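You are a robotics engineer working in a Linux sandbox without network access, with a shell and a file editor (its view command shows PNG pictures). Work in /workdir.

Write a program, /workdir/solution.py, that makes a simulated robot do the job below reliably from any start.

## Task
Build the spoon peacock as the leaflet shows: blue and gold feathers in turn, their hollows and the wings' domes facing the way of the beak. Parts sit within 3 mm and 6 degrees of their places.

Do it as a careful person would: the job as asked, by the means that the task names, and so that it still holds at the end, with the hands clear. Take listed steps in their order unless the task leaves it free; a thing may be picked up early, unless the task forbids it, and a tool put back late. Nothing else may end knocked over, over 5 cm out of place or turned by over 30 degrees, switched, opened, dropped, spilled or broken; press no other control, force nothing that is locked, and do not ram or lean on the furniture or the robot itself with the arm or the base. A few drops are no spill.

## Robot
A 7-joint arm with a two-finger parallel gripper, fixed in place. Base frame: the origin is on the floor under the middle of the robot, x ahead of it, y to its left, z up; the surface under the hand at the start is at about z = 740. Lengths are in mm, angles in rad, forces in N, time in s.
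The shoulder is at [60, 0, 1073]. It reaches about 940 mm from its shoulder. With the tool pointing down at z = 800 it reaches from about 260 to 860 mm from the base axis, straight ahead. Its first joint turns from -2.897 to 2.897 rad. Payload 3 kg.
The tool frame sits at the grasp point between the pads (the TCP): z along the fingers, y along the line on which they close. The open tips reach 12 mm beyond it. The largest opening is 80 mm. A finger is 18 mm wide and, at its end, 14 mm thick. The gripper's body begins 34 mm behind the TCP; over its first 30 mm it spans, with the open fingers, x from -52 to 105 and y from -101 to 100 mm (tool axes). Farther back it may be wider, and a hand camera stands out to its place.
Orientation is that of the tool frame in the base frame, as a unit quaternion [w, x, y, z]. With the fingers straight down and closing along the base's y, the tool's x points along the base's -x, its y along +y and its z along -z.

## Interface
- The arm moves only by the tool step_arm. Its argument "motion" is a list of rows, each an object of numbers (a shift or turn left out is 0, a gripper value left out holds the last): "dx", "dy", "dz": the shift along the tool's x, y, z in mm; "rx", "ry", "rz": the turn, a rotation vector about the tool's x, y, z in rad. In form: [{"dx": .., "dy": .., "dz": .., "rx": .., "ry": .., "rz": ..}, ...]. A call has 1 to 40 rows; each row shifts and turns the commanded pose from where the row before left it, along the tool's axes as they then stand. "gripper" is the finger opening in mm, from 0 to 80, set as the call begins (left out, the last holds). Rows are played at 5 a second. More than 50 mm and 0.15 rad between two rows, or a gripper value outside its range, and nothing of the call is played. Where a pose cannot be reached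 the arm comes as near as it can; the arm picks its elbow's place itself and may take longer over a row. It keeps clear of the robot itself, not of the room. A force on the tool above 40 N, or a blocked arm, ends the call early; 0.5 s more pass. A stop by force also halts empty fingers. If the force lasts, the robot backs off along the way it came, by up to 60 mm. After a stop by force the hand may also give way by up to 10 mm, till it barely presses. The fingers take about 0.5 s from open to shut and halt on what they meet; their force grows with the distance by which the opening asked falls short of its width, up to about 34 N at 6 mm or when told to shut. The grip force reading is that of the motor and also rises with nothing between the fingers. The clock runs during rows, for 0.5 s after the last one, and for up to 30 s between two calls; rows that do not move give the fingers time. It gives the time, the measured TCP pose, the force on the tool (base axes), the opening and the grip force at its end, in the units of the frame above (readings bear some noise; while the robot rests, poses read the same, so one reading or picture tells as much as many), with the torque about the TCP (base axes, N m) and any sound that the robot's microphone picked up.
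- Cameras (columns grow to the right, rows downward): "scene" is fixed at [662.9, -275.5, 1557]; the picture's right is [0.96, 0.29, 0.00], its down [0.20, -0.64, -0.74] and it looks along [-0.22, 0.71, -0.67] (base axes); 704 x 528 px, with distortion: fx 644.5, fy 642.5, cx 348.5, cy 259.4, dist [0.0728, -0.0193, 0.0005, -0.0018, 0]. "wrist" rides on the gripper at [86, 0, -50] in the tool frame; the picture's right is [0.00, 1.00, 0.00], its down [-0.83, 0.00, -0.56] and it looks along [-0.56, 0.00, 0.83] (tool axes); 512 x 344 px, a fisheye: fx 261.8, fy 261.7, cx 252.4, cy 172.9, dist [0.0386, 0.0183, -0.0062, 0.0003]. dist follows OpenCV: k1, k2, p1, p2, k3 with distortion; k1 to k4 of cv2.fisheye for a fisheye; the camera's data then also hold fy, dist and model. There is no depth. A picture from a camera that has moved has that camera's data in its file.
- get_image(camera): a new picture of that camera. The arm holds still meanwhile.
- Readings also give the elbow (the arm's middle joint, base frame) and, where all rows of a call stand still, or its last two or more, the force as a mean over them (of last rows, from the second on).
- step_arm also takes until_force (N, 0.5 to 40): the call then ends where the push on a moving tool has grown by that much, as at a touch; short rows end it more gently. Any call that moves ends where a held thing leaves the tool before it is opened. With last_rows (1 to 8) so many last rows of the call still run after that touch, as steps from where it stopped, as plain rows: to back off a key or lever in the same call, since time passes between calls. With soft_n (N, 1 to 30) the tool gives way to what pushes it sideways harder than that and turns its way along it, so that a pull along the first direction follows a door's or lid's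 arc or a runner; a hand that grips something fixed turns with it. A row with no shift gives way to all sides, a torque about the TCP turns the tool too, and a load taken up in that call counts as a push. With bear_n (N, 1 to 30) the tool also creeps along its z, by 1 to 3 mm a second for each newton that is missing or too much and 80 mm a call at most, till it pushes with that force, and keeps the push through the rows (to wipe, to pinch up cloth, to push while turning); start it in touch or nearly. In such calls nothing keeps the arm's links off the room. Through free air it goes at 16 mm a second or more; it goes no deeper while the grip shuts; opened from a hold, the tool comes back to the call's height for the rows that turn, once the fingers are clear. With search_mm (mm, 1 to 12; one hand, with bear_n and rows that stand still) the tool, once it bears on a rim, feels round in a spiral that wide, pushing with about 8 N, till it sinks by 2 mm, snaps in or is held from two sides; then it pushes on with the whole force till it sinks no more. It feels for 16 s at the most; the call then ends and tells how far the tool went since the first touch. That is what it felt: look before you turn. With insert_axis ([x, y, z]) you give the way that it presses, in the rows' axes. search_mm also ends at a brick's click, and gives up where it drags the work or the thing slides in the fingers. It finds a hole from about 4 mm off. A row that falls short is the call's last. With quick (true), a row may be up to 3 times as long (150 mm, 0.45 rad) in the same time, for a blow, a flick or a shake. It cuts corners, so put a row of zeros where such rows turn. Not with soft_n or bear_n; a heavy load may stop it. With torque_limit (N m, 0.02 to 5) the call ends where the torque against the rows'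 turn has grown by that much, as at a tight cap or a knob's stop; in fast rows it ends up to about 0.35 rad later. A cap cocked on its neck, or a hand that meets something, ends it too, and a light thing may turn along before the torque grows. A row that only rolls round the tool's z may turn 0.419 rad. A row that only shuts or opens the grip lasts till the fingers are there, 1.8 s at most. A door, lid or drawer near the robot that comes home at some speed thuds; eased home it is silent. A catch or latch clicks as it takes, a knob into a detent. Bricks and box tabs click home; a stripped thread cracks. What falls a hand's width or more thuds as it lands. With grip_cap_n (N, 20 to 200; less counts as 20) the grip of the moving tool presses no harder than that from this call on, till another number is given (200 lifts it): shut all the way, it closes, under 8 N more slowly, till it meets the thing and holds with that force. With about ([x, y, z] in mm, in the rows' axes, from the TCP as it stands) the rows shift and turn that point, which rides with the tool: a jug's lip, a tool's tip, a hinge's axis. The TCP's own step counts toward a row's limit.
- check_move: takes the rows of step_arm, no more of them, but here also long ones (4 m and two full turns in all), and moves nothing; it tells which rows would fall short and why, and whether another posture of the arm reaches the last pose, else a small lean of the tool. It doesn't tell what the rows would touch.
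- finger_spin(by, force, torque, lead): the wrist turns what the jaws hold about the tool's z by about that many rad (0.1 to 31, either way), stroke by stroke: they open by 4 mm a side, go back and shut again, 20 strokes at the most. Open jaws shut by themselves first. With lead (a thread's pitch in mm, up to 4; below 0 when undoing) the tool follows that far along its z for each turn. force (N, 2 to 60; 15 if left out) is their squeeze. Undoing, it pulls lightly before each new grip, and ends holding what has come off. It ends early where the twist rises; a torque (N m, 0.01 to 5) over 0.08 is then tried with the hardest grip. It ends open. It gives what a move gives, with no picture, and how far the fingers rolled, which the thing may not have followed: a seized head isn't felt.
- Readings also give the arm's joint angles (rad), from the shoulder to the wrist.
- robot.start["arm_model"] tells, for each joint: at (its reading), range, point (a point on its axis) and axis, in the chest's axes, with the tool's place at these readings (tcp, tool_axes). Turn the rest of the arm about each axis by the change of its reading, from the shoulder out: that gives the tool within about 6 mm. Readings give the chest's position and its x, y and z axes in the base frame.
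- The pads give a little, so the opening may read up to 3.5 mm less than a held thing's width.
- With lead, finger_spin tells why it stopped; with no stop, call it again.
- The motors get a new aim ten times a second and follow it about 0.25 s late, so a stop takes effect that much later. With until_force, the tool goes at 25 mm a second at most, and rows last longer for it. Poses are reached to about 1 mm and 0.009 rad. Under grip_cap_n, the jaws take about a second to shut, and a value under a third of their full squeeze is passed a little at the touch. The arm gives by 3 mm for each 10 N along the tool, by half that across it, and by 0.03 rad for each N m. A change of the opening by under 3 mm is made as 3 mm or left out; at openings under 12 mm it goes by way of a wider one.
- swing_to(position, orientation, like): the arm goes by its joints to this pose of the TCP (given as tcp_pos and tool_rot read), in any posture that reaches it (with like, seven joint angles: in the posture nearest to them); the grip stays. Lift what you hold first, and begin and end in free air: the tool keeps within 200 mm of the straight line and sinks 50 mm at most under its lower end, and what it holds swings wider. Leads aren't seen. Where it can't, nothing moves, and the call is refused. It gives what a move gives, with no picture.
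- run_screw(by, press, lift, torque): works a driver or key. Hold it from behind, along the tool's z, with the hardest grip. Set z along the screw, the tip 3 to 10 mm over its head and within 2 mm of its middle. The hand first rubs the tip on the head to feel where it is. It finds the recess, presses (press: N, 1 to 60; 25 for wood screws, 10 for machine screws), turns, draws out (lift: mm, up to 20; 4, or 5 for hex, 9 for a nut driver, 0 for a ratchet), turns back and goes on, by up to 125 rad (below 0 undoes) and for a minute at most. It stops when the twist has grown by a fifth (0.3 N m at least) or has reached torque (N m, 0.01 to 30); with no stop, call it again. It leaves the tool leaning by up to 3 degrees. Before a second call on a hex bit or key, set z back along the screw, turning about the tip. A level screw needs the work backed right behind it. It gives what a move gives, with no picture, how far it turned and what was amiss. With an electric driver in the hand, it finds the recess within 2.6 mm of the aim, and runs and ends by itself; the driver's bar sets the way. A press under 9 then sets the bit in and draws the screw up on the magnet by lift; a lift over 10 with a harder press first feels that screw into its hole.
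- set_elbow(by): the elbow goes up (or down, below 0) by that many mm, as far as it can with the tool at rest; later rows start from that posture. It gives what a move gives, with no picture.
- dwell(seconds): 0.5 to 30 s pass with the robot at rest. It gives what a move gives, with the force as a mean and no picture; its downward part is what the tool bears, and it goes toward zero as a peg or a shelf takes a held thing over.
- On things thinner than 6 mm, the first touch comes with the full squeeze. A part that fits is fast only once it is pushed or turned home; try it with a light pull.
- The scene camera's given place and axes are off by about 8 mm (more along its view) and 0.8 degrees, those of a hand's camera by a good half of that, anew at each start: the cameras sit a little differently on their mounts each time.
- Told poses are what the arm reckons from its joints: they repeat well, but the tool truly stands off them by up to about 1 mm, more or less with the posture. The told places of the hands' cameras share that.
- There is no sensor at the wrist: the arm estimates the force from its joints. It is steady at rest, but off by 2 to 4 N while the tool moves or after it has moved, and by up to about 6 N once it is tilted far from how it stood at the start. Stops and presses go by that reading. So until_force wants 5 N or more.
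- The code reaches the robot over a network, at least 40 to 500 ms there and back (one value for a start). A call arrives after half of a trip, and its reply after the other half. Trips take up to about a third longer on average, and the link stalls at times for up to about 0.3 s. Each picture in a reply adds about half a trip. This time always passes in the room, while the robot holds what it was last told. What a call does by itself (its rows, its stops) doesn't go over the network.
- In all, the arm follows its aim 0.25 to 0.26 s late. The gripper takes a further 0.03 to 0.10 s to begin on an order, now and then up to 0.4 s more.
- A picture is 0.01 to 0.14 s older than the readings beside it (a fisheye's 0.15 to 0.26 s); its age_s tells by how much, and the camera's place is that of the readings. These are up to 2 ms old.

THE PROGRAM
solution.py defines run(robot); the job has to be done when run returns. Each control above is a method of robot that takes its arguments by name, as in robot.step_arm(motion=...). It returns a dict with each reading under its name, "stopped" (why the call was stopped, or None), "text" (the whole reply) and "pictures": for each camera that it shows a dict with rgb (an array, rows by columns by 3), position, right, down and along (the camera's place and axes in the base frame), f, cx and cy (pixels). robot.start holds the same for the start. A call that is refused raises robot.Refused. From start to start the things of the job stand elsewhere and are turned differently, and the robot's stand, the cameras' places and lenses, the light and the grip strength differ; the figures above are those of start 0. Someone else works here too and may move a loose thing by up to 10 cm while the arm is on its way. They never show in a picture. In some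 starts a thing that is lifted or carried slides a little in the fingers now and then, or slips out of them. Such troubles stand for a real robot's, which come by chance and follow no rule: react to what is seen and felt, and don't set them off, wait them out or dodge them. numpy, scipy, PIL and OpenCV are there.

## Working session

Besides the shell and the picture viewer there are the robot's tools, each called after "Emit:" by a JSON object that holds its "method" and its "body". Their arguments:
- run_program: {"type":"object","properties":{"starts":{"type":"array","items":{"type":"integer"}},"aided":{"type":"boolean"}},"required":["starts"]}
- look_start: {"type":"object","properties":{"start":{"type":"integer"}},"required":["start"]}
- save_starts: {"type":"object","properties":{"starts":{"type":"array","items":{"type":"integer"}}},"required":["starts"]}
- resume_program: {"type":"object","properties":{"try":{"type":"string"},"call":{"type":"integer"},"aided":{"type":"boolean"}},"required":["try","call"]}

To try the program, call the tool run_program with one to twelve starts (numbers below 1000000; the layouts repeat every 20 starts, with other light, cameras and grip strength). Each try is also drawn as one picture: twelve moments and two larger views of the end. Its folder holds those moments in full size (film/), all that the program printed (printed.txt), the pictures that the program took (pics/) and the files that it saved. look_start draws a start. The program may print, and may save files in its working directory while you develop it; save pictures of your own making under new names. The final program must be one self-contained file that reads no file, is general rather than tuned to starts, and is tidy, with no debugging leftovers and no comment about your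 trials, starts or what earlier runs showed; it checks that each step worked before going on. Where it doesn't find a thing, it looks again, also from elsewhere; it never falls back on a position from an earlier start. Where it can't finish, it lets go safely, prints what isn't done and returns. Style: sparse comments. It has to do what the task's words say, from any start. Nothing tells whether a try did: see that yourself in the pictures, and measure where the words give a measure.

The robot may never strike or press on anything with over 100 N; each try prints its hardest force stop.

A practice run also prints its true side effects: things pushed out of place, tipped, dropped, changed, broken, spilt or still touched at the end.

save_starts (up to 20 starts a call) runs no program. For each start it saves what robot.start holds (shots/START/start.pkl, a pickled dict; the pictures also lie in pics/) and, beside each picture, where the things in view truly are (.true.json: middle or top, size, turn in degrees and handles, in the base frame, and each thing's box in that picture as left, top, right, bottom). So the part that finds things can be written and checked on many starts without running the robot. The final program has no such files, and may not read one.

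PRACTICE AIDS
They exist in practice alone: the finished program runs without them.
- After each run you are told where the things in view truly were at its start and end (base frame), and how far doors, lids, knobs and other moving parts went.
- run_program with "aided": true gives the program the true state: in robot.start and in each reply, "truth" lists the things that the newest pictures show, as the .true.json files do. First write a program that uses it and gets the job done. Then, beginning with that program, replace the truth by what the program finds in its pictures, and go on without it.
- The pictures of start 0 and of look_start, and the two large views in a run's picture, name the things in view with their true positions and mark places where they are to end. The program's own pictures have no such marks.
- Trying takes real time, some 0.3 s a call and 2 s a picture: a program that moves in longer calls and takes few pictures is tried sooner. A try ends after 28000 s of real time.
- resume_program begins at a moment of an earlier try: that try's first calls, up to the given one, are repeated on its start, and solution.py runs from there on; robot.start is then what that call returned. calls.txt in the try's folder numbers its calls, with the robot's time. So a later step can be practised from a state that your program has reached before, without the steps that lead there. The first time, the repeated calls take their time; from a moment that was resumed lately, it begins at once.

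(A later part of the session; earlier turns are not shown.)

```bash
cd /workdir && cat src/d_eye.py src/e_survey.py
```

```text
# ---------------------------------------------------------------- eye

DIRECTIONS = 8


def edge_kernels():
    v, u = np.mgrid[-4:5, -4:5]
    for angle in np.arange(DIRECTIONS) * np.pi / DIRECTIONS:
        across, along = u * np.cos(angle) + v * np.sin(angle), v * np.cos(angle) - u * np.sin(angle)
        kernel = across * np.exp(-across ** 2 / 1.3 - along ** 2 / 6)
        yield (kernel / (kernel * across).sum()).astype(np.float32)


def sample(image, pixels, method=cv2.INTER_LINEAR):
    grid = pixels.reshape(len(pixels), -1, 2).astype(np.float32)
    return cv2.remap(image, grid, None, method).reshape(pixels.shape[:-1] + image.shape[2:])


class Picture:
    """A picture of the wrist camera, with the tool's pose and opening at the time."""

    def __init__(self, data, tool, opening):
        self.lens, self.tool, self.opening = data, tool, opening
        self.rgb = data["rgb"].astype(np.float32)
        self.size = np.array(self.rgb.shape[1::-1])
        smooth = cv2.GaussianBlur(self.rgb, (0, 0), 0.6)
        self.gradient = cv2.Sobel(smooth, -1, 1, 0) / 8, cv2.Sobel(smooth, -1, 0, 1) / 8
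        power = np.array([cv2.transform(cv2.filter2D(self.rgb, -1, k) ** 2, np.ones((1, 3))) for k in edge_kernels()])
        self.noise = np.sqrt(np.quantile(power[:, ::4, ::4], 0.35))
        crosswise = np.roll(power, DIRECTIONS // 2, 0)
        peak = np.array([cv2.dilate(layer, np.ones((3, 3))) for layer in power])
        self.edgeness = power / (peak + crosswise + (3 * self.noise + 1) ** 2)

    def project(self, points):
        """Pixels of points in the camera's frame."""
        lens, radius = self.lens, np.hypot(points[..., 0], points[..., 1]) + 1e-9
        theta = np.minimum(np.arctan2(radius, points[..., 2]), 1.5)
        scale = theta * np.polyval(np.r_[lens["dist"][::-1], 1], theta ** 2) / radius
        return points[..., :2] * scale[..., None] * (lens["f"], lens["fy"]) + (lens["cx"], lens["cy"])

    def inside(self, pixels):
        return ((pixels > 5) & (pixels < self.size - 6)).all(-1)

    def snap(self, pixels, normals, reach):
        """Offset along each normal to the nearest strong edge, and how far to trust it."""
        offsets = np.arange(-reach - 0.5, reach + 0.6, 0.5)
        tangents = normals[:, ::-1] * (1, -1)
        grid = (pixels[:, None, None] + offsets[:, None, None] * normals[:, None, None]
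                + np.array([-1.2, 0, 1.2])[:, None] * tangents[:, None, None])
        slope = sum(sample(g, grid, cv2.INTER_CUBIC).mean(2) * n[:, None, None] for g, n in zip(self.gradient, normals.T))
        slope = np.linalg.norm(slope, axis=2)
        a, b, c = slope[:, :-2], slope[:, 1:-1], slope[:, 2:]
        merit = ((b >= a) & (b > c)) * np.sqrt(b) * np.exp(-(offsets[1:-1] / reach) ** 2)
        best = np.arange(len(pixels)), merit.argmax(1)
        a, b, c = a[best], b[best], c[best]
        offset = offsets[1:-1][best[1]] + np.clip(0.25 * (a - c) / np.minimum(a - 2 * b + c, -1e-6), -0.5, 0.5)
        return offset, (merit[best] > 0) * b ** 4 / (b ** 4 + (3 * self.noise + 1) ** 4)


class Sighting:
    """The edge points of a thing that should show in a picture."""

    def __init__(self, eye, picture, thing, spacing=2.0):
        self.picture, self.thing = picture, thing
        pose, shape = eye.seen_pose(picture, thing), thing.shape
        shown = shape.outline(inv(pose)[:3, 3])
        points = apply(pose, shape.points[shown])
        pixels = picture.project(points)
        along = picture.project(points + 0.1 * shape.tangents[shown] @ pose[:3, :3].T) - pixels
        length = 10 * np.linalg.norm(along, axis=1) * shape.lengths[shown] * picture.inside(pixels)
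        count = np.diff(np.cumsum(length) // spacing, prepend=0)
        keep = np.flatnonzero(count)
        keep = keep[~eye.hidden(picture, points[keep], thing)]
        self.local, self.weights = shape.points[shown[keep]], np.minimum(count[keep], 3)
        self.normals = unit(along[keep, ::-1] * (1, -1))
        bulge = points[keep] + 0.1 * (shape.left + shape.right)[shown[keep]] @ pose[:3, :3].T
        self.outward = np.sign(((picture.project(bulge) - pixels[keep]) * self.normals).sum(1))
        self.direction = (np.arctan2(*self.normals.T[::-1]) / np.pi * DIRECTIONS).round().astype(int) % DIRECTIONS
        self.move(pose)

    def move(self, pose):
        self.points = apply(pose, self.local)
        self.pixels = self.picture.project(self.points)

    def jacobian(self, pivot):
        """Pixel motion for each unit of a twist in the pivot frame."""
        axes = pivot[:3, :3].T
        swing = np.radians(1) * np.cross(axes, (self.points - pivot[:3, 3])[:, None])
        motion = np.concatenate([np.broadcast_to(axes, swing.shape), swing], 1)
        return (self.picture.project(self.points[:, None] + 0.01 * motion) - self.pixels[:, None]) / 0.01

    def support(self, pixels):
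        u, v = np.moveaxis(np.clip(pixels + 0.5, 0, self.picture.size - 1).astype(int), -1, 0)
        return self.picture.edgeness[self.direction, v, u] @ self.weights


class Eye:
    """Fits the poses of things to the edges in pictures."""

    def __init__(self, robot, arm, room):
        self.robot, self.arm, self.room = robot, arm, room
        data = robot.start["pictures"]["wrist"]
        axes = Rotation.from_matrix(np.c_[data["right"], data["down"], data["along"]]).as_matrix()
        self.mount = inv(arm.pose) @ frame(axes, data["position"])
        self.doubt = 1.0
        self.finger = Shape([box(12, y, z) for y, z in
                             (((0.5, 18), (-9, 15)), ((3, 24), (-17, -8)), ((8, 31), (-36, -15)))], 3, 50)

    def look(self):
        return Picture(self.robot.get_image(camera="wrist")["pictures"]["wrist"], self.arm.pose, self.arm.opening)

    def seen_pose(self, picture, thing):
        """Pose of a thing in the frame of the camera when it took the picture."""
        return inv((self.arm.pose if thing.rides(self.arm) else picture.tool) @ self.mount) @ thing.pose

    def screens(self, picture, things):
        fingers = [(self.finger, inv(self.mount) @ rz(a) @ shift(y=picture.opening / 2)) for a in (0, 180)]
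        return fingers + [(t.shape, self.seen_pose(picture, t)) for t in things]

    def hidden(self, picture, points, but=None):
        hidden = np.zeros(len(points), bool)
        for shape, pose in self.screens(picture, [t for t in self.room.things if t is not but]):
            hidden |= shape.hides(apply(inv(pose), points), inv(pose)[:3, 3])
        return hidden

    def cover(self, picture, things):
        """Mask of the pixels that the things and the fingers take up."""
        mask = np.zeros(picture.rgb.shape[:2], np.uint8)
        for shape, pose in self.screens(picture, things):
            points = apply(pose, shape.points)
            for index in range(len(shape.faces)):
                ahead = points[(shape.owner == index) & (points[:, 2] > 0)]
                if len(ahead):
                    cv2.fillConvexPoly(mask, cv2.convexHull(picture.project(ahead).round().astype(np.int32)), 1)
        return cv2.dilate(mask, np.ones((5, 5)))

    def score(self, pictures, things):
        """The share of the expected edges that the pictures show."""
        sightings = [Sighting(self, p, t) for p in pictures for t in things]
        return sum(s.support(s.pixels) for s in sightings) / (sum(s.weights.sum() for s in sightings) + 10)

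    def search(self, pictures, thing, slack, pivot=EYE):
        """Tries many poses within the slack (a twist's spread about the pivot) and takes the best."""
        sightings = [Sighting(self, p, thing, 3.0) for p in pictures]
        total = sum(s.weights.sum() for s in sightings) + 10
        jacobians = [s.jacobian(self.seen_pose(s.picture, thing) @ pivot) * np.array(slack)[:, None] for s in sightings]
        random, elite = np.random.default_rng(0), np.zeros((1, 6))
        for count, spread in ((2500, 1.0), (1200, 0.4), (800, 0.2), (500, 0.1), (400, 0.04)):
            tries = elite[random.integers(len(elite), size=count)] + spread * random.normal(size=(count, 6))
            tries = np.vstack([elite, tries * np.sign(slack)])
            merit = sum(s.support(s.pixels + np.tensordot(tries, j, (1, 1))) for s, j in zip(sightings, jacobians))
            elite = tries[np.argsort(0.006 * (tries ** 2).sum(1) - merit / total)[:count // 60]]
        thing.local = thing.local @ pivot @ twist(elite[0] * slack) @ inv(pivot)

    def fit(self, pictures, slacks, search=True, mount_slack=0.0, reach=2.5):
        """Fits things, each within its (slack, pivot); with mount_slack also the camera's mount.

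        Blur makes outlines swell or shrink. For a held thing that is fitted too, lest it be taken for distance.
        """
        things = list(slacks)
        before = [t.local @ slacks[t][1] for t in things] + [self.mount] + [p.tool @ self.mount for p in pictures]
        if search:
            for thing in things:
                self.search(pictures, thing, *slacks[thing])
        spread = np.concatenate([slacks[t][0] for t in things] + [np.repeat([4, 0.5], 3) * mount_slack]
                                + [np.repeat([0.15, 0.06], 3)] * len(pictures) + [[0.6]])
        stiffness = 1 / np.maximum(spread, 1e-4) ** 2
        wobble = np.zeros((len(pictures), 6))
        for reach in np.geomspace(reach, 1.5, 4 if reach < 3 else 7):
            now = [t.local @ slacks[t][1] for t in things] + [self.mount]
            drift = np.concatenate([untwist(inv(a) @ b) for a, b in zip(before, now)] + list(wobble) + [[0]])
            rows, offsets, trusts = [np.zeros((0, len(spread)))], [[]], [[]]
            for (k, picture), thing in itertools.product(enumerate(pictures), things):
                s = Sighting(self, picture, thing)
                if not len(s.pixels):
                    continue
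                fixed = not thing.rides(self.arm)
                s.move(twist(-wobble[k] * fixed) @ self.seen_pose(picture, thing))
                columns = np.zeros((len(s.pixels), len(before), 6, 2))
                for i, other in enumerate(things):
                    if thing.rides(other):
                        columns[:, i] = s.jacobian(self.seen_pose(picture, other) @ slacks[other][1])
                columns[:, len(things)] = -s.jacobian(EYE)
                columns[:, len(things) + 1 + k] = columns[:, len(things)] * fixed
                offset, trust = picture.snap(s.pixels, s.normals, reach)
                columns = (columns * s.normals[:, None, None]).sum(3).reshape(len(offset), -1)
                rows.append(np.c_[columns, s.outward * (not fixed)])
                offsets.append(offset)
                trusts.append(trust * s.weights)
            rows, offsets, trusts = map(np.concatenate, (rows, offsets, trusts))
            step = np.zeros(len(spread))
            for _ in range(4):
                weighted = rows.T * trusts / (1 + ((offsets - rows @ step) / (0.5 * reach)) ** 2) ** 2
                step = np.linalg.solve(weighted @ rows + np.diag(stiffness), weighted @ offsets - stiffness * drift)
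            step = step[:-1].reshape(-1, 6)
            for thing, x in zip(things, step):
                thing.local = thing.local @ slacks[thing][1] @ twist(x) @ inv(slacks[thing][1])
            self.mount = self.mount @ twist(step[len(things)])
            wobble += step[len(things) + 1:]
        return [self.score(pictures, [t]) for t in things]


# ---------------------------------------------------------------- finding things on the table

def level(reach, angle, sag=0.0):
    """Slack of a thing that stands on the table."""
    return (reach, reach, sag, sag / 5, sag / 5, angle), EYE


class Finder:
    """Lays pictures onto a level plane and matches templates there."""

    def __init__(self, eye, centre):
        self.eye, self.centre = eye, np.array(centre[:2])

    def plane(self, pictures, height, cell, feature):
        """A feature of the log colours over the plane, as the mean of the pictures that show each place."""
        steps = np.arange(-720, 721, cell)
        x, y = np.meshgrid(self.centre[0] + steps, self.centre[1] + steps)
        grid = np.dstack([x, y, np.full(x.shape, self.eye.room.table + height)])
        middle = np.linalg.norm(grid[..., :2] - self.centre, axis=2) < 300
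        total, weight = np.zeros(x.shape), np.zeros(x.shape)
        for picture in pictures:
            points = apply(inv(picture.tool @ self.eye.mount), grid)
            pixels = picture.project(points)
            colours = np.log(sample(cv2.GaussianBlur(picture.rgb, (0, 0), cell / 4), pixels) + 8)
            free = sample(self.eye.cover(picture, self.eye.room.things), pixels, cv2.INTER_NEAREST) == 0
            free &= picture.inside(pixels)
            if (free & middle).any():
                share = free / (points ** 2).sum(2) ** 2
                total += share * feature(colours, colours[free & middle])
                weight += share
        return grid, (total / np.maximum(weight, 1e-20)).astype(np.float32)

    @staticmethod
    def match(grid, feature, templates, count):
        """The best places for the templates: merit, place and which template."""
        best, which = np.full(feature.shape, -np.inf), np.zeros(feature.shape, int)
        for index, template in enumerate(templates):
            answer = cv2.filter2D(feature, -1, template.astype(np.float32))
            which[answer > best], best = index, np.maximum(best, answer)
        for _ in range(count):
            at = np.unravel_index(best.argmax(), best.shape)
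            yield best[at], grid[at], which[at]
            best[np.linalg.norm(grid - grid[at], axis=2) < 50] = -np.inf

    def flat(self, grid, feature, inside, around, yaws, count):
        ring = around & ~inside
        template, middle = inside / inside.sum() - 0.6 * ring / ring.sum(), (len(inside) - 1) / 2
        turned = (cv2.warpAffine(template, cv2.getRotationMatrix2D((middle, middle), -yaw, 1), template.shape)
                  for yaw in yaws)
        return [(merit, shift(*place[:2], self.eye.room.table) @ rz(yaws[index]))
                for merit, place, index in self.match(grid, feature, turned, count)]

    def boards(self, pictures, thing):
        """Likely poses of a wooden board, by its warm colour."""
        def warmth(colours, usual):
            return np.clip((colours @ (1, 0, -1) - np.quantile(usual @ (1, 0, -1), 0.3)) / 0.3 - 0.6, 0, 1)

        width, depth, height = thing.shape.corners[:8].max(0)
        x, y = np.abs(np.meshgrid(*[np.arange(-190, 191, 5)] * 2))
        found = self.flat(*self.plane(pictures, height, 5, warmth), (x < width) & (y < depth),
                          (x < width + 30) & (y < depth + 30), np.arange(0, 180, 3.0), 2)
        turns = (0, 90, 180, 270) if width - depth < 10 else (0, 180)
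        return [(merit, pose @ rz(angle)) for merit, pose in found for angle in turns]

    def sheet(self, pictures):
        """The likeliest pose of the leaflet: white on its face, and not white beside it."""
        x, y = np.reshape(np.meshgrid((-245, -195, -100, 0, 100, 195, 245), (-25, 12, 70, 150, 280)), (2, -1))
        probes = np.c_[x, np.where(y > 0, y / 2, y), np.maximum(y, 0) * 0.866]
        signs = np.where((abs(x) < 210) & (y > 0), 1, -1)
        maps = []
        for picture in pictures:
            light = cv2.morphologyEx(cv2.blur(picture.rgb.min(2), (3, 3)), cv2.MORPH_CLOSE, np.ones((9, 9)))
            white = np.clip(4 * np.log((light + 1) / (1.6 * np.quantile(light, 0.4) + 1)), -1, 1).astype(np.float32)
            maps.append(cv2.GaussianBlur(white * (self.eye.cover(picture, self.eye.room.things) == 0), (0, 0), 2))
        random, elite = np.random.default_rng(0), np.array([[*1.3 * self.centre, bearing(self.centre) - 90]])
        for count, spread in ((12000, 200), (3000, 50), (1500, 20), (1000, 8), (1000, 3)):
            tries = elite[random.integers(len(elite), size=count)] + random.normal(size=(count, 3)) * (spread, spread, spread / 8)
            turns = Rotation.from_euler("z", tries[:, 2:], degrees=True).as_matrix()
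            points = probes @ turns.transpose(0, 2, 1) + (tries * (1, 1, 0) + (0, 0, self.eye.room.table))[:, None]
            merit = sum(sample(white, p.project(apply(inv(p.tool @ self.eye.mount), points))) @ signs
                        for p, white in zip(pictures, maps))
            elite = tries[np.argsort(-merit)[:count // 100]]
        return [(1, shift(x, y, self.eye.room.table) @ rz(yaw)) for x, y, yaw in elite[:3]]

    @staticmethod
    def odd(colours):
        return colours - cv2.medianBlur((colours * 45).astype(np.uint8), 17) / 45

    def specks(self, pictures):
        """Places of small golden spots on the table."""
        def gold(colours, _):
            return np.clip(self.odd(colours) @ (0.7, 0.3, -1), 0, 0.5)

        radius = np.hypot(*np.mgrid[-12:13, -12:13])
        template = (radius < 2.5) / (radius < 2.5).sum() - 3 * (radius > 5) / (radius > 5).sum()
        found = list(self.match(*self.plane(pictures, 4, 2.5, gold), [template], 4))
        return [place for merit, place, _ in found if merit > 0.4 * found[0][0]]

    def strays(self, pictures, thing, rests, places, reach, height=0, cell=2.5):
        """Likely poses of a small thing that lies near one of the places in one of its resting poses."""
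        def oddness(colours, _):
            odd = self.odd(colours)
            return np.clip(np.hypot(odd.mean(2) / 0.3, (odd[..., 0] - odd[..., 2]) / 0.25), 0, 1)

        poses, templates = [], []
        for rest, yaw in itertools.product(rests, np.arange(0, 360, 7.5)):
            pose = rz(yaw) @ rest
            points = apply(pose, thing.shape.points)
            middle = (points.min(0) + points.max(0)) / 2 * (1, 1, 0)
            mask = np.zeros((81, 81), np.uint8)
            for index in range(len(thing.shape.faces)):
                corners = ((points - middle)[thing.shape.owner == index, :2] / cell + 40) * 8
                cv2.fillConvexPoly(mask, cv2.convexHull(corners.astype(np.int32)), 255, cv2.LINE_AA, 3)
            core = cv2.GaussianBlur(mask / 255, (0, 0), 0.7) ** 2
            halo = cv2.GaussianBlur(mask / 255, (0, 0), 6) * (cv2.dilate(mask, np.ones((5, 5))) == 0)
            poses.append(shift(*-middle) @ pose)
            templates.append(core / core.sum() - 2 * halo / halo.sum())
        grid, feature = self.plane(pictures, height + 4, cell, oddness)
        feature *= cKDTree(np.array(places)[:, :2]).query(grid[..., :2])[0] < reach
        return [(merit, shift(*place - (0, 0, 4)) @ poses[index])
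                for merit, place, index in self.match(grid, feature, templates, 6)]
```

```bash
cd /workdir && cat src/f_parts.py src/g_job.py
```

```text
# ---------------------------------------------------------------- the kit

X, Y = EYE[:2, :3]

# How parts lie when they do not stand in a place.
RESTS = {
    "fan": [rx(-90)], "feather": [rx(-90), rx(90)], "tube": [rx(-90)], "wing": [rx(-90), rx(90)], "crest": [rx(-90)],
    "neck": [ry(87.5) @ rz(-4.6), ry(-87.5) @ rz(4.6)],
    "body": [ry(80) @ rz(16), ry(-80) @ rz(-16), ry(68) @ rz(-35), ry(-68) @ rz(35), rx(-48), rx(48), rx(-125), rx(185)],
}

# Where lying parts can be pinched: the point, the closing line, the width and how far the fingers may pass the point.
PINCHES = {
    "fan": [((0, 0, -18), X, 14.6, 6)],
    "feather": [((0, 0, 74), X, 6, 4), ((0, 0, 109), X, 28.4, 6)],
    "tube": [((0, 0, 27), X, 11.7, 5)],
    "body": [((0, -21.9, 65), X, 12.6, 5), ((0, -21.9, 65), Y, 6.9, 5), ((0, 0, 36.2), X, 46.5, 10)],
    "wing": [((0, 0, 49), X, 36.6, 6), ((0, 0, 12), X, 8, 4)],
    "neck": [((0, -4, 99), Y, 6.9, 5), ((0, 0, 10), Y, 2, 4), ((0, 4.3, 57), Y, 3.6, 4)],
    "crest": [((0, 0, 46), X, 27, 4), ((0, 0, 19), X, 8, 4)],
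}


class Place:
    """Where a part goes in along its -z: how deep, how far past home to aim, how far it is left to drop."""

    def __init__(self, owner, local, depth, push=1, drop=0):
        self.owner, self.local, self.depth, self.push, self.drop = owner, local, depth, push, drop

    @property
    def pose(self):
        return self.local if self.owner is None else self.owner.pose @ self.local


class Grip:
    """The tool's pose on a part, the part's width there and the opening to come with."""

    def __init__(self, pose, width, opening, cost=0.0, thin=False):
        self.pose, self.width, self.opening, self.cost, self.thin = pose, width, opening, cost, thin


def make_grips(kind):
    def fanned(point, yaws, leans, width, opening, liked=0, tilt=0):
        return [Grip(shift(*point) @ rx(tilt) @ hand((0, 0, 0), yaw, lean), width, opening, abs(lean - liked) / 40)
                for yaw in yaws for lean in leans]

    return {
        "plinth": fanned((0, -16, 68), (90, -90), (0,), 30, 50),
        "fan": fanned((0, 0, 38), (0, 180), (0, -15, 15, -30, -45, -58), 7.6, 24),
        "feather": fanned((0, 2.65, 116), (0, 180), (0, -15, 15, -30), 6.7, 26, tilt=1.7),
        "tube": fanned((0, 0, 33), (-90, -70, -110, -50, -130), (20, 10, 30), 11.4, 24, 20),
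        "body": fanned((0, -21.9, 66), (-90,), (15, 25, 5), 12.5, 26, 15),
        "wing": fanned((0, -1, 60), (-90,), (30, 40), 34.6, 41, 30) + fanned((0, -1, 62.5), (-90,), (22,), 34, 41, 30)
        + fanned((0, -3.7, 60), (0, 180), (0,), 8.5, 24),
        "neck": fanned((0, -4, 100), (-90,), (30, 20, 40), 12.5, 26, 30)
        + fanned((0, -4, 100), (-90, 90), (0,), 12.5, 26, 30),
        "crest": fanned((0, 0, 31), (0, 180), (0, -15, 15), 2.4, 16),
    }[kind]


class Part(Thing):
    """A part of the peacock. While it stands in a place, rest is how it was last known to sit there."""

    def __init__(self, name, shapes, home, seat, lean):
        self.kind = name.split()[-1]
        super().__init__(name, shapes[self.kind])
        self.home, self.seat, self.grips = home, seat, make_grips(self.kind)
        self.tip = np.array([0, 0, self.shape.corners[:, 2].min()])
        self.pivot = shift(*self.tip) @ shift(z=8)
        self.play = {"fan": 0.25, "tube": 0.4, "body": 0.7}.get(self.kind, 1.7)
        self.place = self.rest = self.goal = self.down = None
        self.unsure = False
        if home:
            self.stand(home, rx(lean))

    def stand(self, place, lean=EYE):
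        self.place, self.parent = place, place.owner
        self.local = self.rest = place.local @ self.pivot @ lean @ inv(self.pivot)
        self.grips = make_grips(self.kind)

    def lie(self, room):
        """Notes that the part lies loose, and works out the grips that its bed allows."""
        self.rest_on(None)
        self.place, self.grips = None, make_grips(self.kind)
        for rank, (point, axis, width, depth) in enumerate(PINCHES[self.kind]):
            point, closing = apply(self.pose, point), self.pose[:3, :3] @ axis
            if abs(closing[2]) > 0.6:
                continue
            down = unit(closing * closing[2] - (0, 0, 1))
            beside = point + np.outer(np.linspace(-1, 1, 9), closing) * (width / 2 + 20)
            room_below = (beside[:, 2] - room.ground(beside)).min() / -down[2] - 1
            corner = frame(np.c_[np.cross(closing, down), closing, down], point + down * min(depth, room_below))
            for flip, lean in itertools.product((0, 180), (0, 25, 38, 46)):
                pose = corner @ rz(flip) @ ry(lean) @ shift(9.5 * np.sign(lean), 0, -12)
                x, y, z = apply(inv(pose) @ self.pose, self.shape.points).T
                y = y[(np.abs(x) < 9.5) & (z < 13.5)]
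                if len(y) and width - 3 < np.ptp(y) < width + 1:
                    pose, opening = pose @ shift(y=(y.min() + y.max()) / 2), min(width + 13, 79)
                    if room.clearance([pose], opening, apply(self.pose, self.shape.skin))[0] > 0.3:
                        self.grips.append(Grip(inv(self.pose) @ pose, np.ptp(y), opening, rank / 2, room_below < 2))

    def offset(self, place):
        """Where the part is, as a twist from its home in that place."""
        return untwist(inv(place.pose @ self.pivot) @ self.pose @ self.pivot)


def make_parts(shapes, block, rack, plinth):
    """The parts in the leaflet's order."""
    def part(name, home, seat, lean=0.0):
        parts.append(Part(name, shapes, home, seat, lean))
        return parts[-1]

    parts = []
    fan = part("fan", Place(block, shift(45, 70, 50), 28), Place(plinth, shift(0, 38, 68), 28, 12))
    for colour, y, slots in (("gold", -40, zip((-50, 0, 50), (-36, 0, 36))),
                             ("blue", 40, zip((-75, -25, 25, 75), (-54, -18, 18, 54)))):
        for x, angle in slots:
            part(f"{colour} feather", Place(rack, shift(x, y, 4), 16), Place(fan, ry(angle) @ shift(z=34), 20), -3.15)
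    for x, side in ((20, -1), (70, 1)):
        part("tube", Place(block, shift(x, 5, 20), 7), Place(plinth, shift(12 * side, -16, 28), 52, 0, 36))
    body = part("body", Place(block, shift(-65, 50, 20), 10), Place(plinth, shift(0, -16, 62), 18, 3))
    for x, side in ((-20, 1), (-75, -1)):
        part("wing", Place(block, shift(x, -70, 4), 16),
             Place(body, shift(28.3 * side, 12.1, 62.5) @ ry(45 * side) @ shift(z=-17), 17), 2.5)
    neck = part("neck", None, Place(body, shift(0, -21.9, 53), 17, 3))
    part("crest", Place(block, shift(30, -70, 4), 16), Place(neck, shift(0, -4, 87), 15, 2), 1.5)
    return parts


# ---------------------------------------------------------------- the job

TABLE = 740.0


class Job:
    def __init__(self, robot):
        shapes = make_shapes()
        self.room = Room(TABLE)
        self.arm = Arm(robot, self.room)
        self.eye = Eye(robot, self.arm, self.room)
        self.block, self.rack, self.plinth, self.leaflet = (
            Thing(name, shapes[name]) for name in ("block", "rack", "plinth", "leaflet"))
        self.parts = make_parts(shapes, self.block, self.rack, self.plinth)
        self.neck = self.parts[-2]
        self.stale, self.surveys, self.random = True, 0, np.random.default_rng(0)
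        slots = [(self.block, 80, -70)] + [(p.place.owner, *p.place.local[:2, 3]) for p in self.parts
                                          if p.kind in ("feather", "wing", "crest")]
        self.slots = [Place(owner, shift(x, y, 4) @ rz(angle), 16, 1, 4) for owner, x, y in slots for angle in (0, 180)]
        camera = robot.start["pictures"]["scene"]
        ahead = camera["position"] + camera["along"] * (TABLE - camera["position"][2]) / camera["along"][2]
        self.finder = Finder(self.eye, 620 * unit(ahead[:2]))

    def group(self, thing):
        return [thing] + [p for p in self.parts if p is not thing and p.rides(thing)]

    def slack(self, thing, scale=1.0):
        if thing is self.leaflet:
            return np.multiply((8, 3, 1, 0.5, 0.2, 1.2), scale), EYE
        if thing.parent is self.arm:
            return np.multiply((0.6, 0.5, 0.6, 1.2, 0.6, 0.7), scale), inv(thing.local)
        if isinstance(thing, Part) and thing.place:
            return np.multiply((0.25, 0.25, 0.3) + (thing.play,) * 3, scale), thing.pivot
        if isinstance(thing, Part):
            pivot = shift(*apply(thing.pose, thing.shape.middle)) @ rz(bearing(thing.pose[:, 2]))
            return np.multiply((1.5, 1.5, 0.2, 1.5, 0.25, 1.5), scale), inv(thing.pose) @ pivot
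        return level(2 * scale, scale, 0.3)

    # ------------------------------------------------------------ looking

    def usable(self, poses, gap=25, spare=0.15):
        """Which of the poses the arm reaches with room to spare."""
        poses = np.array(poses)
        q, room = self.arm.chain.postures(poses)
        cloud, balls = self.room.cloud(self.arm.carried()), self.arm.chain.balls(q)
        return (room > spare) & (self.room.clearance(poses, self.arm.opening, cloud, balls, self.arm.load()) > gap)

    def view(self, point, distance, yaw, lean):
        """The tool's pose for a look at the point; at yaw 0 the camera is on the robot's side."""
        tool = hand((0, 0, 0), bearing(point) + 180 + yaw, lean)
        camera = tool @ self.eye.mount
        return shift(*(point - camera[:3, 3] - distance * camera[:3, 2])) @ tool

    def look_at(self, point, distance, angles, gap=25):
        pictures = []
        for yaw, lean in angles:
            poses = [self.view(point, distance + more, yaw * share, lean + back)
                     for share in (1, 0.5) for more in (0, 40, 80, 140) for back in (0, 15, 30)]
            for pose in itertools.compress(poses, self.usable(poses, gap)):
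                self.arm.travel(pose)
                pictures.append(self.eye.look())
                break
        return pictures

    def sweep(self, rings):
        arm, pictures = self.arm, []
        arm.go(raised(arm.aim, max(0, TABLE + 400 - arm.aim[2, 3])))
        way = np.sign(bearing(self.finder.centre) - bearing(arm.aim[:2, 3])) or 1
        for reach, lean, angles in rings:
            for angle in angles:
                arm.travel(rz(bearing(self.finder.centre) + way * angle) @ hand((reach, 0, TABLE + 400), 180, lean))
                pictures.append(self.eye.look())
            way = -way
        return pictures

    def choose(self, pictures, thing, candidates, scale=3):
        """Takes the candidate pose whose edges show best."""
        group, results = self.group(thing), []
        self.room.things += group
        for merit, thing.pose in candidates:
            if merit > 0.7 * candidates[0][0]:
                self.eye.fit(pictures, {thing: self.slack(thing, scale)})
                results.append((merit + np.mean([self.eye.score(pictures, [t]) for t in group]), thing.pose))
        thing.pose = max(results, key=lambda result: result[0])[1]

    def survey(self):
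        """Finds the boards and the leaflet."""
        self.surveys += 1
        aside = (0, 8, -8)[self.surveys % 3 - 1]
        rings = (520, -24, np.add((-45, -15, 15, 45), aside)), (700, -10, np.add((-32, 0, 32), aside))
        pictures, known = self.sweep(rings), self.room.things[:]
        self.room.things[:] = self.arm.carried()
        boards = [self.block, self.rack, self.plinth]
        for k, board in enumerate(boards):
            self.choose(pictures, board, self.finder.boards(pictures, board))
            self.eye.fit(pictures, {b: self.slack(b, 3) for b in boards[:k + 1]}, False, self.eye.doubt, 5)
        self.choose(pictures, self.leaflet, self.finder.sheet(pictures), 2)
        if known:
            self.room.things[:] = [t for t in self.room.things if t in known or not isinstance(t, Part)]
        return pictures

    def calibrate(self):
        """Finds how the camera sits on the hand, from close looks at the block and the plinth."""
        pictures, slacks = [], {}
        for board in (self.block, self.plinth):
            pictures += self.look_at(apply(board.pose, (0, 0, 45)), 215, ((-60, 0), (0, -30), (80, 0), (0, 10)))
            slacks[board] = self.slack(board, 2)
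        self.eye.fit(pictures, slacks, False, 1.0, 10)
        slacks.update({p: self.slack(p) for p in self.parts if p.parent is self.block})
        if min(self.eye.fit(pictures, slacks, False, 1.0)[:2]) < 0.5:
            raise Moved("the boards are not where they seemed to be")
        self.eye.doubt = 0.0

    def refit(self, pictures, thing, scale=1.0, slacks=()):
        """Fits a thing, and what bears it, where it was last seen."""
        stack = thing.stack()
        for part in stack[1:]:
            part.local = part.rest
        scores = self.eye.fit(pictures, {**{t: self.slack(t, scale) for t in stack}, **dict(slacks)})
        if scores[0] < (0.25 if isinstance(stack[0], Part) else 0.4):
            raise Moved(f"the {stack[0].name} is not where it was")
        return scores[len(stack) - 1]

    def study(self, thing):
        """Measures a standing thing and what it stands on, from two sides. Returns how well it showed."""
        middle = apply(thing.pose, (thing.shape.corners.min(0) + thing.shape.corners.max(0)) / 2)
        pictures = self.look_at(middle, 185, ((-40, 0), (40, 10)))
        if thing.parent is None:
            return self.refit(pictures, thing, 1.5)
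        spread, pivot = self.slack(thing, 1.3)
        spread[2], results = 2, []
        for height in np.arange(0, thing.place.depth, 7):
            thing.stand(thing.place, shift(z=height))
            results.append((self.refit(pictures, thing, 1, {thing: (spread, pivot)}) - 0.06 * np.sign(height), thing.local))
        score, thing.rest = max(results, key=lambda result: result[0])
        thing.local = thing.rest
        return score

    def find(self, part, pictures):
        things = self.room.things
        for place in [part.seat] + self.perches(part):
            last, offset = part.pose, part.offset(place)
            if np.hypot(*offset[:2]) < 25 and offset[2] < place.depth + 100 and np.linalg.norm(offset[3:]) < 40:
                part.stand(place)
                things.append(part)
                if self.study(part) > 0.4:
                    return
                things.remove(part)
                part.parent, part.local, part.place = None, last, None
        spots = self.finder.specks(pictures) if pictures else [apply(part.pose, part.shape.middle) * (1, 1, 0) + (0, 0, TABLE)]
        for spot in spots:
            close = self.look_at(spot, 200, ((0, -30), (50, -10), (-50, -10)))
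            rests = [self.room.settled(part.shape, shift(-900) @ rest, 0) for rest in RESTS[part.kind]]
            results = []
            for merit, part.pose in self.finder.strays(close, part, [shift(900, 0, -TABLE) @ r for r in rests], [spot], 70, 0, 1.5):
                results.append((self.eye.fit(close, {part: self.slack(part, 3)})[0], merit, part.pose))
            score, _, part.pose = max(results, key=lambda result: result[0] + result[1])
            if score > 0.35:
                part.lie(self.room)
                things.append(part)
                return
        raise Moved(f"the {part.name} was not found")

    def take_stock(self):
        """Finds whatever is not known to be where it was."""
        pictures = []
        if self.stale or self.plinth not in self.room.things:
            pictures = self.survey()
            if self.eye.doubt:
                self.calibrate()
            self.stale = False
        for part in self.parts:
            if part not in self.room.things:
                self.find(part, pictures)
```

```bash
cd /workdir && cat src/h_plan.py src/i_handle.py
```

```text
    # ------------------------------------------------------------ planning

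    def rate(self, thing, pose, lift, grips):
        """How well each grip suits the thing at this pose, from which it leaves by lift; 0 if not at all."""
        goals = np.array([[pose @ g.pose, pose @ g.pose @ shift(z=-45), shift(*lift) @ pose @ g.pose] for g in grips])
        cloud = self.room.cloud(self.group(thing))
        cloud = cloud[np.linalg.norm(cloud - pose[:3, 3], axis=1) < 480]
        merits = np.zeros(len(grips))
        gaps = [self.room.clearance(poses, g.opening, cloud).min() for poses, g in zip(goals, grips)]
        clear = np.flatnonzero(np.array(gaps) > 0.3)
        if len(clear):
            q, room = self.arm.chain.postures(goals[clear].reshape(-1, 4, 4))
            balls = self.arm.chain.balls(q[::3])
            whole = np.ptp(q[:, 6].reshape(-1, 3), axis=1) < 1.5
            for k, spare, arm in zip(clear, room.reshape(-1, 3).min(1) * whole, balls):
                if spare > 0.08 and self.room.clearance(goals[k, :1], grips[k].opening, cloud, arm[None])[0] > 0.3:
                    merits[k] = min(spare / 0.5, 1) * (0.5 + min(gaps[k] / 16, 0.5)) / (1 + 0.5 * grips[k].cost)
        return merits

    def rate_at(self, part, place=None):
        pose = part.pose if place is None else place.pose @ shift(z=place.drop)
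        steep = np.array([grip.pose[2, 2] < 0.1 for grip in part.grips]) | (place is None or not place.depth)
        place = place or part.place
        lift = pose[:3, 2] * (place.depth + 10) if place and place.depth else (0, 0, 25)
        merits = np.zeros(len(steep))
        if steep.any():
            merits[steep] = self.rate(part, pose, lift, list(itertools.compress(part.grips, steep)))
        return merits

    def free_spots(self, skip, reach):
        """Points among the things on the table that have nothing within reach."""
        corners = [apply(t.pose, t.shape.corners) for t in (self.block, self.rack, self.plinth)]
        corners.append(apply(self.leaflet.pose, [(-210, 0, 0), (210, 0, 0)]))
        planes = ConvexHull(np.vstack(corners)[:, :2]).equations
        spots = np.mgrid[-400:401:20, -500:501:20].reshape(2, -1).T + self.plinth.pose[:2, 3]
        gaps = cKDTree(self.room.cloud(skip)[:, :2]).query(spots)[0]
        return spots[((spots @ planes[:, :2].T + planes[:, 2]).max(1) < -20) & (gaps > reach)]

    def plan(self, part, failures=0):
        """The grip and the next place for a part: its seat, else a perch or a bed from which it gets there."""
        held = self.arm.held is part
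        here = np.eye(len(part.grips))[-1] if held else self.rate_at(part)
        here *= self.random.uniform(0.4, 1, len(here)) ** min(failures, 3)
        onward = self.rate_at(part, part.seat)

        def option(merits, place):
            tried = held and np.allclose(place.local, part.goal.local)
            return here * merits * (0.001 if tried and failures % 4 == 3 else 1) + 1e-6 * here * tried, place

        options = [option(onward, part.seat)]
        for places in (self.perches, self.beds):
            if max(merits.max() for merits, _ in options) < 0.08 * here.max():
                stages = [(self.rate_at(part, place), place) for place in places(part)]
                stages = [(merits * 0.7 * np.sqrt((merits * onward).max()), place) for merits, place in stages]
                onward = np.max([merits for merits, _ in stages] + [onward], axis=0)
                options += [option(*stage) for stage in stages]
        merits, place = max(options, key=lambda option: option[0].max())
        if not merits.any():
            raise Trouble(f"no grip suits the {part.name}")
        return part.grips[merits.argmax()], place

    def perches(self, part):
        """Free places in the holders where the part can stand."""
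        if part.kind in ("fan", "tube", "body"):
            home = part.home
            return [Place(home.owner, home.local @ rz(angle), home.depth, 1, max(0, home.depth - 11)) for angle in (0, 180)]
        taken = [p.pose[:3, 3] for p in self.parts if p is not part]
        return [slot for slot in self.slots if np.linalg.norm(taken - slot.pose[:3, 3], axis=1).min() > 15]

    def beds(self, part):
        """Places on the boards and the table where the part could lie as it does now."""
        if part.place:
            return []
        spots = self.free_spots([part], 35)
        spots = spots[np.argsort(np.abs(np.linalg.norm(spots, axis=1) - 560))]
        chosen = [self.rack.pose[:2, 3], apply(self.block.pose, (0, -33, 0))[:2], apply(self.block.pose, (-15, 35, 0))[:2]]
        for spot in spots:
            if len(chosen) < 10 and np.linalg.norm(chosen - spot, axis=1).min() > 55:
                chosen.append(spot)
        rest = max(RESTS[part.kind], key=lambda rest: rest[2, :3] @ part.pose[2, :3])
        points = apply(rest, part.shape.skin)
        rest = shift(*-(points.min(0) + points.max(0))[:2] / 2, 3 - points[:, 2].min()) @ rest
        cloud, places = cKDTree(self.room.cloud([part])), []
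        for spot, angle in itertools.product(chosen, np.arange(0, 360, 45) + bearing(self.block.pose[:, 0])):
            pose = shift(*spot, self.room.ground(np.array([[*spot, 0]]))[0]) @ rz(angle) @ rest
            points = apply(pose, part.shape.skin)
            if np.ptp(self.room.ground(points)) == 0 and cloud.query(points + (0, 0, 10))[0].min() > 10:
                places.append(Place(None, pose, 0))
        return places

    def foresee(self, part, margin=0):
        """Ratings of the part's grips at its seat and, with the plinth a margin nearer, where it waits.

        Both are for the time when the parts before it are in.
        """
        earlier = self.parts[:self.parts.index(part)]
        states = [(thing, thing.parent, thing.local) for thing in earlier + [self.plinth]]
        for other in earlier:
            other.parent, other.local = other.seat.owner, other.seat.local
        there = self.rate_at(part, part.seat)
        self.plinth.pose = shift(*margin * unit((part.pose - self.plinth.pose)[:2, 3])) @ self.plinth.pose
        here = self.rate_at(part)
        for thing, parent, local in states:
            thing.parent, thing.local = parent, local
        return here, there

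    def suits(self, part, least, margin):
        here, there = self.foresee(part, margin)
        if part.place:
            return (here * there).max() > least or min(here.max(), there.max()) > 2 * least
        return there.max() > least and self.rate_at(part).any()

    def order_feathers(self):
        """Those nearest the plinth go first, and the seats that would overhang the rack are filled last."""
        toward = unit((self.rack.pose - self.plinth.pose)[:3, 3])
        for run in (slice(1, 4), slice(4, 8)):
            seats = sorted((p.seat for p in self.parts[run]),
                           key=lambda seat: 3 * abs(seat.local[0, 2]) + 0.5 * self.plinth.pose[:3, :3] @ seat.local[:3, 2] @ toward)
            self.parts[run] = sorted(self.parts[run], key=lambda p: np.linalg.norm((p.pose - self.plinth.pose)[:2, 3]))
            for part, seat in zip(self.parts[run], seats):
                part.seat = seat

    def plinth_way(self, goal):
        """A grip and poses that take the plinth to the goal, just above the table."""
        plinth, start = self.plinth, self.plinth.pose
        cloud = self.room.cloud([plinth])
        low = cloud[(cloud[:, 2] < TABLE + 45) & (np.linalg.norm(cloud - start[:3, 3], axis=1) < 450)]
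        ends = shift(*(goal - start)[:3, 3]) @ start, shift(*(start - goal)[:3, 3]) @ goal
        for via in (goal,) + ends:
            way = [start] + line(start, via, 8, 4) + line(via, goal, 8, 4)
            gaps = [np.linalg.norm(np.maximum(np.abs(apply(inv(pose), low)[:, :2]) - (70, 55), 0), axis=1).min()
                    for pose in way]
            if min(gaps) < min(6, gaps[0] - 0.3) or gaps[-1] < 10:
                continue
            for grip in make_grips("plinth"):
                poses = np.array(way[::3] + [goal]) @ grip.pose
                q, room = self.arm.chain.postures(poses)
                if (room.min() > 0.15 and np.abs(np.diff(q[:, 6])).max() < 1
                        and self.room.clearance(poses, grip.opening, cloud).min() > 5):
                    return grip, way

    def plinth_plan(self):
        """A grip and a way to where the plinth faces the robot with room for the hand; None if it is there."""
        plinth, start = self.plinth, self.plinth.pose
        options = [(0.0, start)] if unit(start[:2, 1]) @ unit(start[:2, 3]) > 0.8 else []
        for spot, angle in itertools.product([start[:2, 3], *self.free_spots([plinth], 66)], (-8, 8, -24, 24)):
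            reach = np.linalg.norm(spot)
            cost = np.linalg.norm(spot - start[:2, 3]) + abs(angle + 3) + 2 * max(0, abs(reach - 620) - 70)
            options.append((cost, shift(*spot, start[2, 3]) @ rz(bearing(spot) - 90 + angle)))
        options = [goal for _, goal in sorted(options, key=lambda option: option[0])[:160]]
        checks = self.parts[::-1]
        for demands, goal in itertools.product(((0.22, 25), (0.1, 15), (0.03, 6)), options):
            way = None if goal is start else self.plinth_way(goal)
            if way or goal is start:
                plinth.pose = goal
                self.order_feathers()
                hindrance = next((part for part in checks if not self.suits(part, *demands)), None)
                plinth.pose = start
                if hindrance is None:
                    return way
                checks.sort(key=lambda part: part is not hindrance)
        raise Trouble("there is no room for the peacock")

    def parking(self, part):
        """A grip, and a bed where the part can still be reached when its turn comes."""
        start, here, options = part.pose, self.rate_at(part), []
        for bed in self.beds(part):
            merits = here * self.rate_at(part, bed)
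            if merits.any():
                part.pose = bed.pose
                options.append((merits * self.foresee(part, 20)[0].max(), bed))
                part.pose = start
        merits, bed = max(options, key=lambda option: option[0].max(), default=(here * 0, None))
        if not merits.any():
            raise Trouble(f"there is no place to lay the {part.name} aside")
        return part.grips[merits.argmax()], bed

    # ------------------------------------------------------------ handling

    def righted(self, thing, grip):
        """The pose that the jaws give a part with play: it keeps only its turn about their line."""
        if not isinstance(thing, Part) or not thing.place:
            return thing.pose
        offset, closing = thing.offset(thing.place), grip.pose[:3, 1]
        offset[3:] = closing * (closing @ offset[3:])
        return thing.place.pose @ thing.pivot @ twist(offset) @ inv(thing.pivot)

    def take(self, thing, grip):
        """Looks from above, looks again from close, and closes the fingers on the thing."""
        arm = self.arm

        def before(distance):
            return self.righted(thing, grip) @ grip.pose @ shift(z=-distance)

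        top = max(apply(t.pose, t.shape.corners)[:, 2].max() for t in self.group(thing.stack()[0]))
        if abs(arm.opening - grip.opening) > 2.5:
            arm.grip(grip.opening)
        above = [raised(before(30), max(15, top + 35 - before(30)[2, 3])), raised(before(30), 15), before(45)]
        arm.travel(next(itertools.compress(above, self.usable(above, 8, 0.05)), above[-1]))
        pictures = [self.eye.look()]
        self.refit(pictures, thing)
        if arm.go(before(30), step=15, until_force=10):
            pictures.append(self.eye.look())
            self.refit(pictures, thing)
            if arm.creep([before(distance) for distance in (10, 0)], tolerance=0.7):
                if grip.thin:
                    arm.go(raised(arm.aim, -2.2))
                thing.pose = self.righted(thing, grip)
                if arm.seize(thing, grip.width):
                    thing.local = twist(untwist(thing.local @ grip.pose) * (1, 0, 1, 0, 1, 0)) @ inv(grip.pose)
                    return
                arm.grip(grip.opening)
        arm.go(arm.aim @ shift(z=-40), step=15)
        if isinstance(thing, Part):
            self.room.things.remove(thing)
        raise Moved(f"the fingers did not get hold of the {thing.name}")

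    def pick(self, part, grip):
        """Takes the part and draws it out of its place; lets go again if the holder does not stay behind."""
        arm, place = self.arm, part.place
        self.take(part, grip)
        start, part.place, part.unsure = arm.aim, None, place is None
        part.grips.append(Grip(inv(part.local), grip.width, grip.opening))
        part.down = -arm.pose[2, :3]
        arm.go(shift(*(place.pose[:3, 2] * (place.depth + 8) if place else (0, 0, 25))) @ start, step=4)
        try:
            if place:
                self.refit([self.eye.look()], place.owner)
        except Moved:
            arm.go(start, step=4, until_force=10)
            self.let_go(part, place)
            raise

    def let_go(self, part, place):
        self.arm.go(self.arm.pose)
        self.arm.release(part.grips[-1].opening, place.owner)
        if place.depth:
            part.stand(place)
        else:
            part.pose = self.room.settled(part.shape, part.pose, 10)
            part.lie(self.room)
        self.arm.go(self.arm.aim @ shift(z=-45), step=15)

    def lay(self, part, place):
        goal = place.pose @ inv(part.local)
        self.arm.travel(raised(goal, 25))
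        self.arm.go(raised(goal, -2), step=5, until_force=8)
        self.let_go(part, place)
        self.room.things.remove(part)

    def fit_held(self, picture, part, handicap):
        """Fits the part in the fingers, also as if it had slid downward. Returns how far its tip is from where it was."""
        start, results = part.local, []
        down = unit((part.down - self.arm.pose[2, :3]) * (1, 0, 1))
        for slide in (0, 2, 6, 10, 14, 18):
            part.local = shift(*down * slide) @ start
            spread = (0.7, 0.9, 2.5, 2, 3 if part.kind == "body" else 0.9, 0.9) if slide else (0.5, 0.5, 0.5, 1.2, 0.6, 0.7)
            pivot = inv(part.local) @ ry(np.degrees(np.arctan2(down[0], down[2])))
            score = self.eye.fit([picture], {part: (spread, pivot)})[0]
            results.append((score - handicap * np.sign(slide), part.local))
        part.local = max(results, key=lambda result: result[0])[1]
        return np.linalg.norm(apply(part.local, part.tip) - apply(start, part.tip))

    def inspect(self, part):
        """Measures how the part sits in the fingers, with the white leaflet behind it where that is in reach."""
        arm, sheet = self.arm, self.leaflet.pose
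        tip = apply(part.local, part.tip)
        options = []
        for x, height, lean, distance in itertools.product((-130, -60, 0, 60, 130), (70, 130), range(0, 61, 15), (60, 110, 170)):
            tool = sheet @ hand((0, 0, 0), -90, lean)
            sight = tool[:3, :3] @ unit(tip - self.eye.mount[:3, 3])
            spot = apply(sheet, (x, height / np.tan(np.radians(60)), height))
            tool = shift(*(spot - distance * sight - apply(tool, tip))) @ tool
            if sight[2] < -0.15:
                options.append((distance + abs(x) / 3 + np.linalg.norm((tool - arm.pose)[:3, 3]) / 4, tool))
        poses = [tool for _, tool in sorted(options, key=lambda option: option[0])]
        steps = [shift(*sheet[:3, :3] @ step) for step in ((0, 0, 0), (13, 0, 17), (-13, 0, 32))]
        poses = itertools.compress(poses, self.usable(poses, 26))
        pose = next((pose for pose in poses if self.usable(steps @ pose, 15).all()), None)
        if pose is not None:
            arm.travel(pose)
        pictures = [self.eye.look()]
        for step in steps[1:] * (pose is not None):
            arm.go(step @ pose)
            pictures.append(self.eye.look())
        # The print moves from picture to picture and the part does not, so the brightest of them wipes the print out.
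        blank = Picture({**pictures[0].lens, "rgb": np.max([p.rgb for p in pictures], axis=0)}, arm.pose, arm.opening)
        if self.fit_held(blank, part, 0.02) > 3:
            self.eye.fit([blank], {part: self.slack(part)})
        part.grips[-1].pose, arm.width = inv(part.local), arm.opening

    def insert(self, part, place, failures):
        """Brings the part over its place by eye and pushes it in.

        The camera is poor at telling how far off the part's tip is, so misses are followed by tries along its sight.
        """
        arm, measured = self.arm, part.local
        sight = unit(apply(measured, part.tip) - self.eye.mount[:3, 3])
        sight /= max(0.4, np.linalg.norm(np.cross(sight, measured[:3, 2])))

        def over(height):
            return place.pose @ shift(z=height) @ inv(part.local)

        arm.travel(over(place.depth + 28))
        pictures = [self.eye.look()]
        self.refit(pictures, place.owner)
        slid = abs(arm.opening - arm.width) > 0.35 or not part.unsure and self.fit_held(pictures[0], part, 0.05) > 4
        part.local, part.unsure = measured, True
        if slid:
            raise Trouble(f"the {part.name} seems to have slid in the fingers")
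        if arm.go(over(place.depth + 11), until_force=10):
            self.refit(pictures + [self.eye.look()], place.owner)
            for offset in ((0,), (0, 1.3, -1.3), (2.5, -2.5, 0.6), (-0.6, 3.8, -3.8))[failures and 1 + (failures - 1) % 3]:
                part.local = shift(*offset * sight) @ measured
                way = [over(place.depth + gap) for gap in (5.5, 1.5)]
                if arm.creep(way, apply(part.local, part.tip)) and self.push(part, place):
                    return self.let_go(part, place)
                self.withdraw(part, place)
        else:
            self.withdraw(part, place)
        part.local = measured
        raise Trouble(f"the {part.name} did not go in")

    def push(self, part, place):
        """Pushes the held part in by stages, and watches whether the place gives way. Returns whether it is in."""
        arm, height = self.arm, part.offset(place)[2]
        for stage in range(3):
            goal, step = (place.depth - 6, 1.5) if height > place.depth - 2.5 else (place.drop - place.push, 3)
            arm.go(shift(*place.pose[:3, 2] * (goal - height)) @ arm.aim, step=step, until_force=10 + 1.5 * place.push)
            try:
                self.refit([self.eye.look()], place.owner, 1.5)
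            except Moved:
                self.withdraw(part, place)
                raise
            height = part.offset(place)[2]
            if not place.drop + 1.5 < height < place.depth - 2.5:
                break
        return height < place.drop + 2.5

    def withdraw(self, part, place):
        rise = max(10, place.depth + 14 - part.offset(place)[2])
        self.arm.go(shift(*place.pose[:3, 2] * rise) @ self.arm.aim, step=6)

    def press(self, part):
        """Takes a part that stands too high in its seat and pushes it home."""
        grip = part.grips[(self.rate_at(part) * self.rate_at(part, part.seat)).argmax()]
        self.take(part, grip)
        part.grips.append(grip)
        self.push(part, Place(part.seat.owner, part.seat.local, part.seat.depth + 20, part.seat.push + 1))
        self.let_go(part, part.seat)

    def set_plinth(self):
        arm, plinth = self.arm, self.plinth
        for _ in range(3):
            plan = self.plinth_plan()
            if plan is None:
                return self.study(plinth)
            grip, way = plan
            self.take(plinth, grip)
            poses = [raised(pose, 7) @ grip.pose for pose in way]
            arm.go(poses[0], step=3)
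            there = arm.play(poses[::2] + poses[-1:] * 2)
            arm.go(raised(arm.aim, -7), step=2)
            arm.release(grip.opening, None)
            plinth.pose = shift(*plinth.pose[:2, 3], way[0][2, 3]) @ rz(bearing(plinth.pose[:, 0]))
            arm.go(raised(arm.aim, 50))
            self.study(plinth)
            if there:
                return
        raise Trouble("the plinth could not be turned")

    # ------------------------------------------------------------ the steps

    def prepare(self, failures):
        """Turns the plinth toward the robot, and lays the neck aside if the tail would grow over it."""
        if self.arm.held is None:
            self.set_plinth()
            if self.foresee(self.neck, 20)[0].max() < 0.15 and failures < 4:
                grip, self.neck.goal = self.parking(self.neck)
                self.pick(self.neck, grip)
        if self.arm.held is self.neck:
            self.lay(self.neck, self.neck.goal)

    def seated(self, part):
        return part in self.room.things and part.place is part.seat and part.offset(part.seat)[2] < 2

    def advance(self, part, failures):
        """Takes the part one place further."""
        if part.place is part.seat:
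            self.press(part)
        else:
            if self.arm.held is not part:
                grip, part.goal = self.plan(part, failures)
                self.pick(part, grip)
                failures = 0
            if part.goal.depth and part.unsure:
                self.inspect(part)
            if part.goal.depth and part.unsure or failures:
                part.goal = self.plan(part, failures)[1]
            if not part.goal.depth:
                return self.lay(part, part.goal)
            self.insert(part, part.goal, failures)
        if self.study(part) < 0.3:
            self.room.things.remove(part)
            raise Trouble(f"the {part.name} is not where it was put")

    def attempt(self, step, *arguments):
        """Runs a step once everything has been found; returns whether it worked."""
        try:
            self.take_stock()
            step(*arguments)
            return True
        except Trouble as trouble:
            print(trouble)
            self.stale |= isinstance(trouble, Moved)
            return False

    def build(self):
        if not any(self.attempt(self.prepare, failures) for failures in range(7)):
            return
        for part in self.parts:
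            failures = 0
            for _ in range(20):
                if not self.seated(part):
                    held = self.arm.held
                    worked = self.attempt(self.advance, part, failures)
                    failures = 0 if worked else 1 if self.arm.held is not held else failures + 1
            if not self.seated(part):
                return
```

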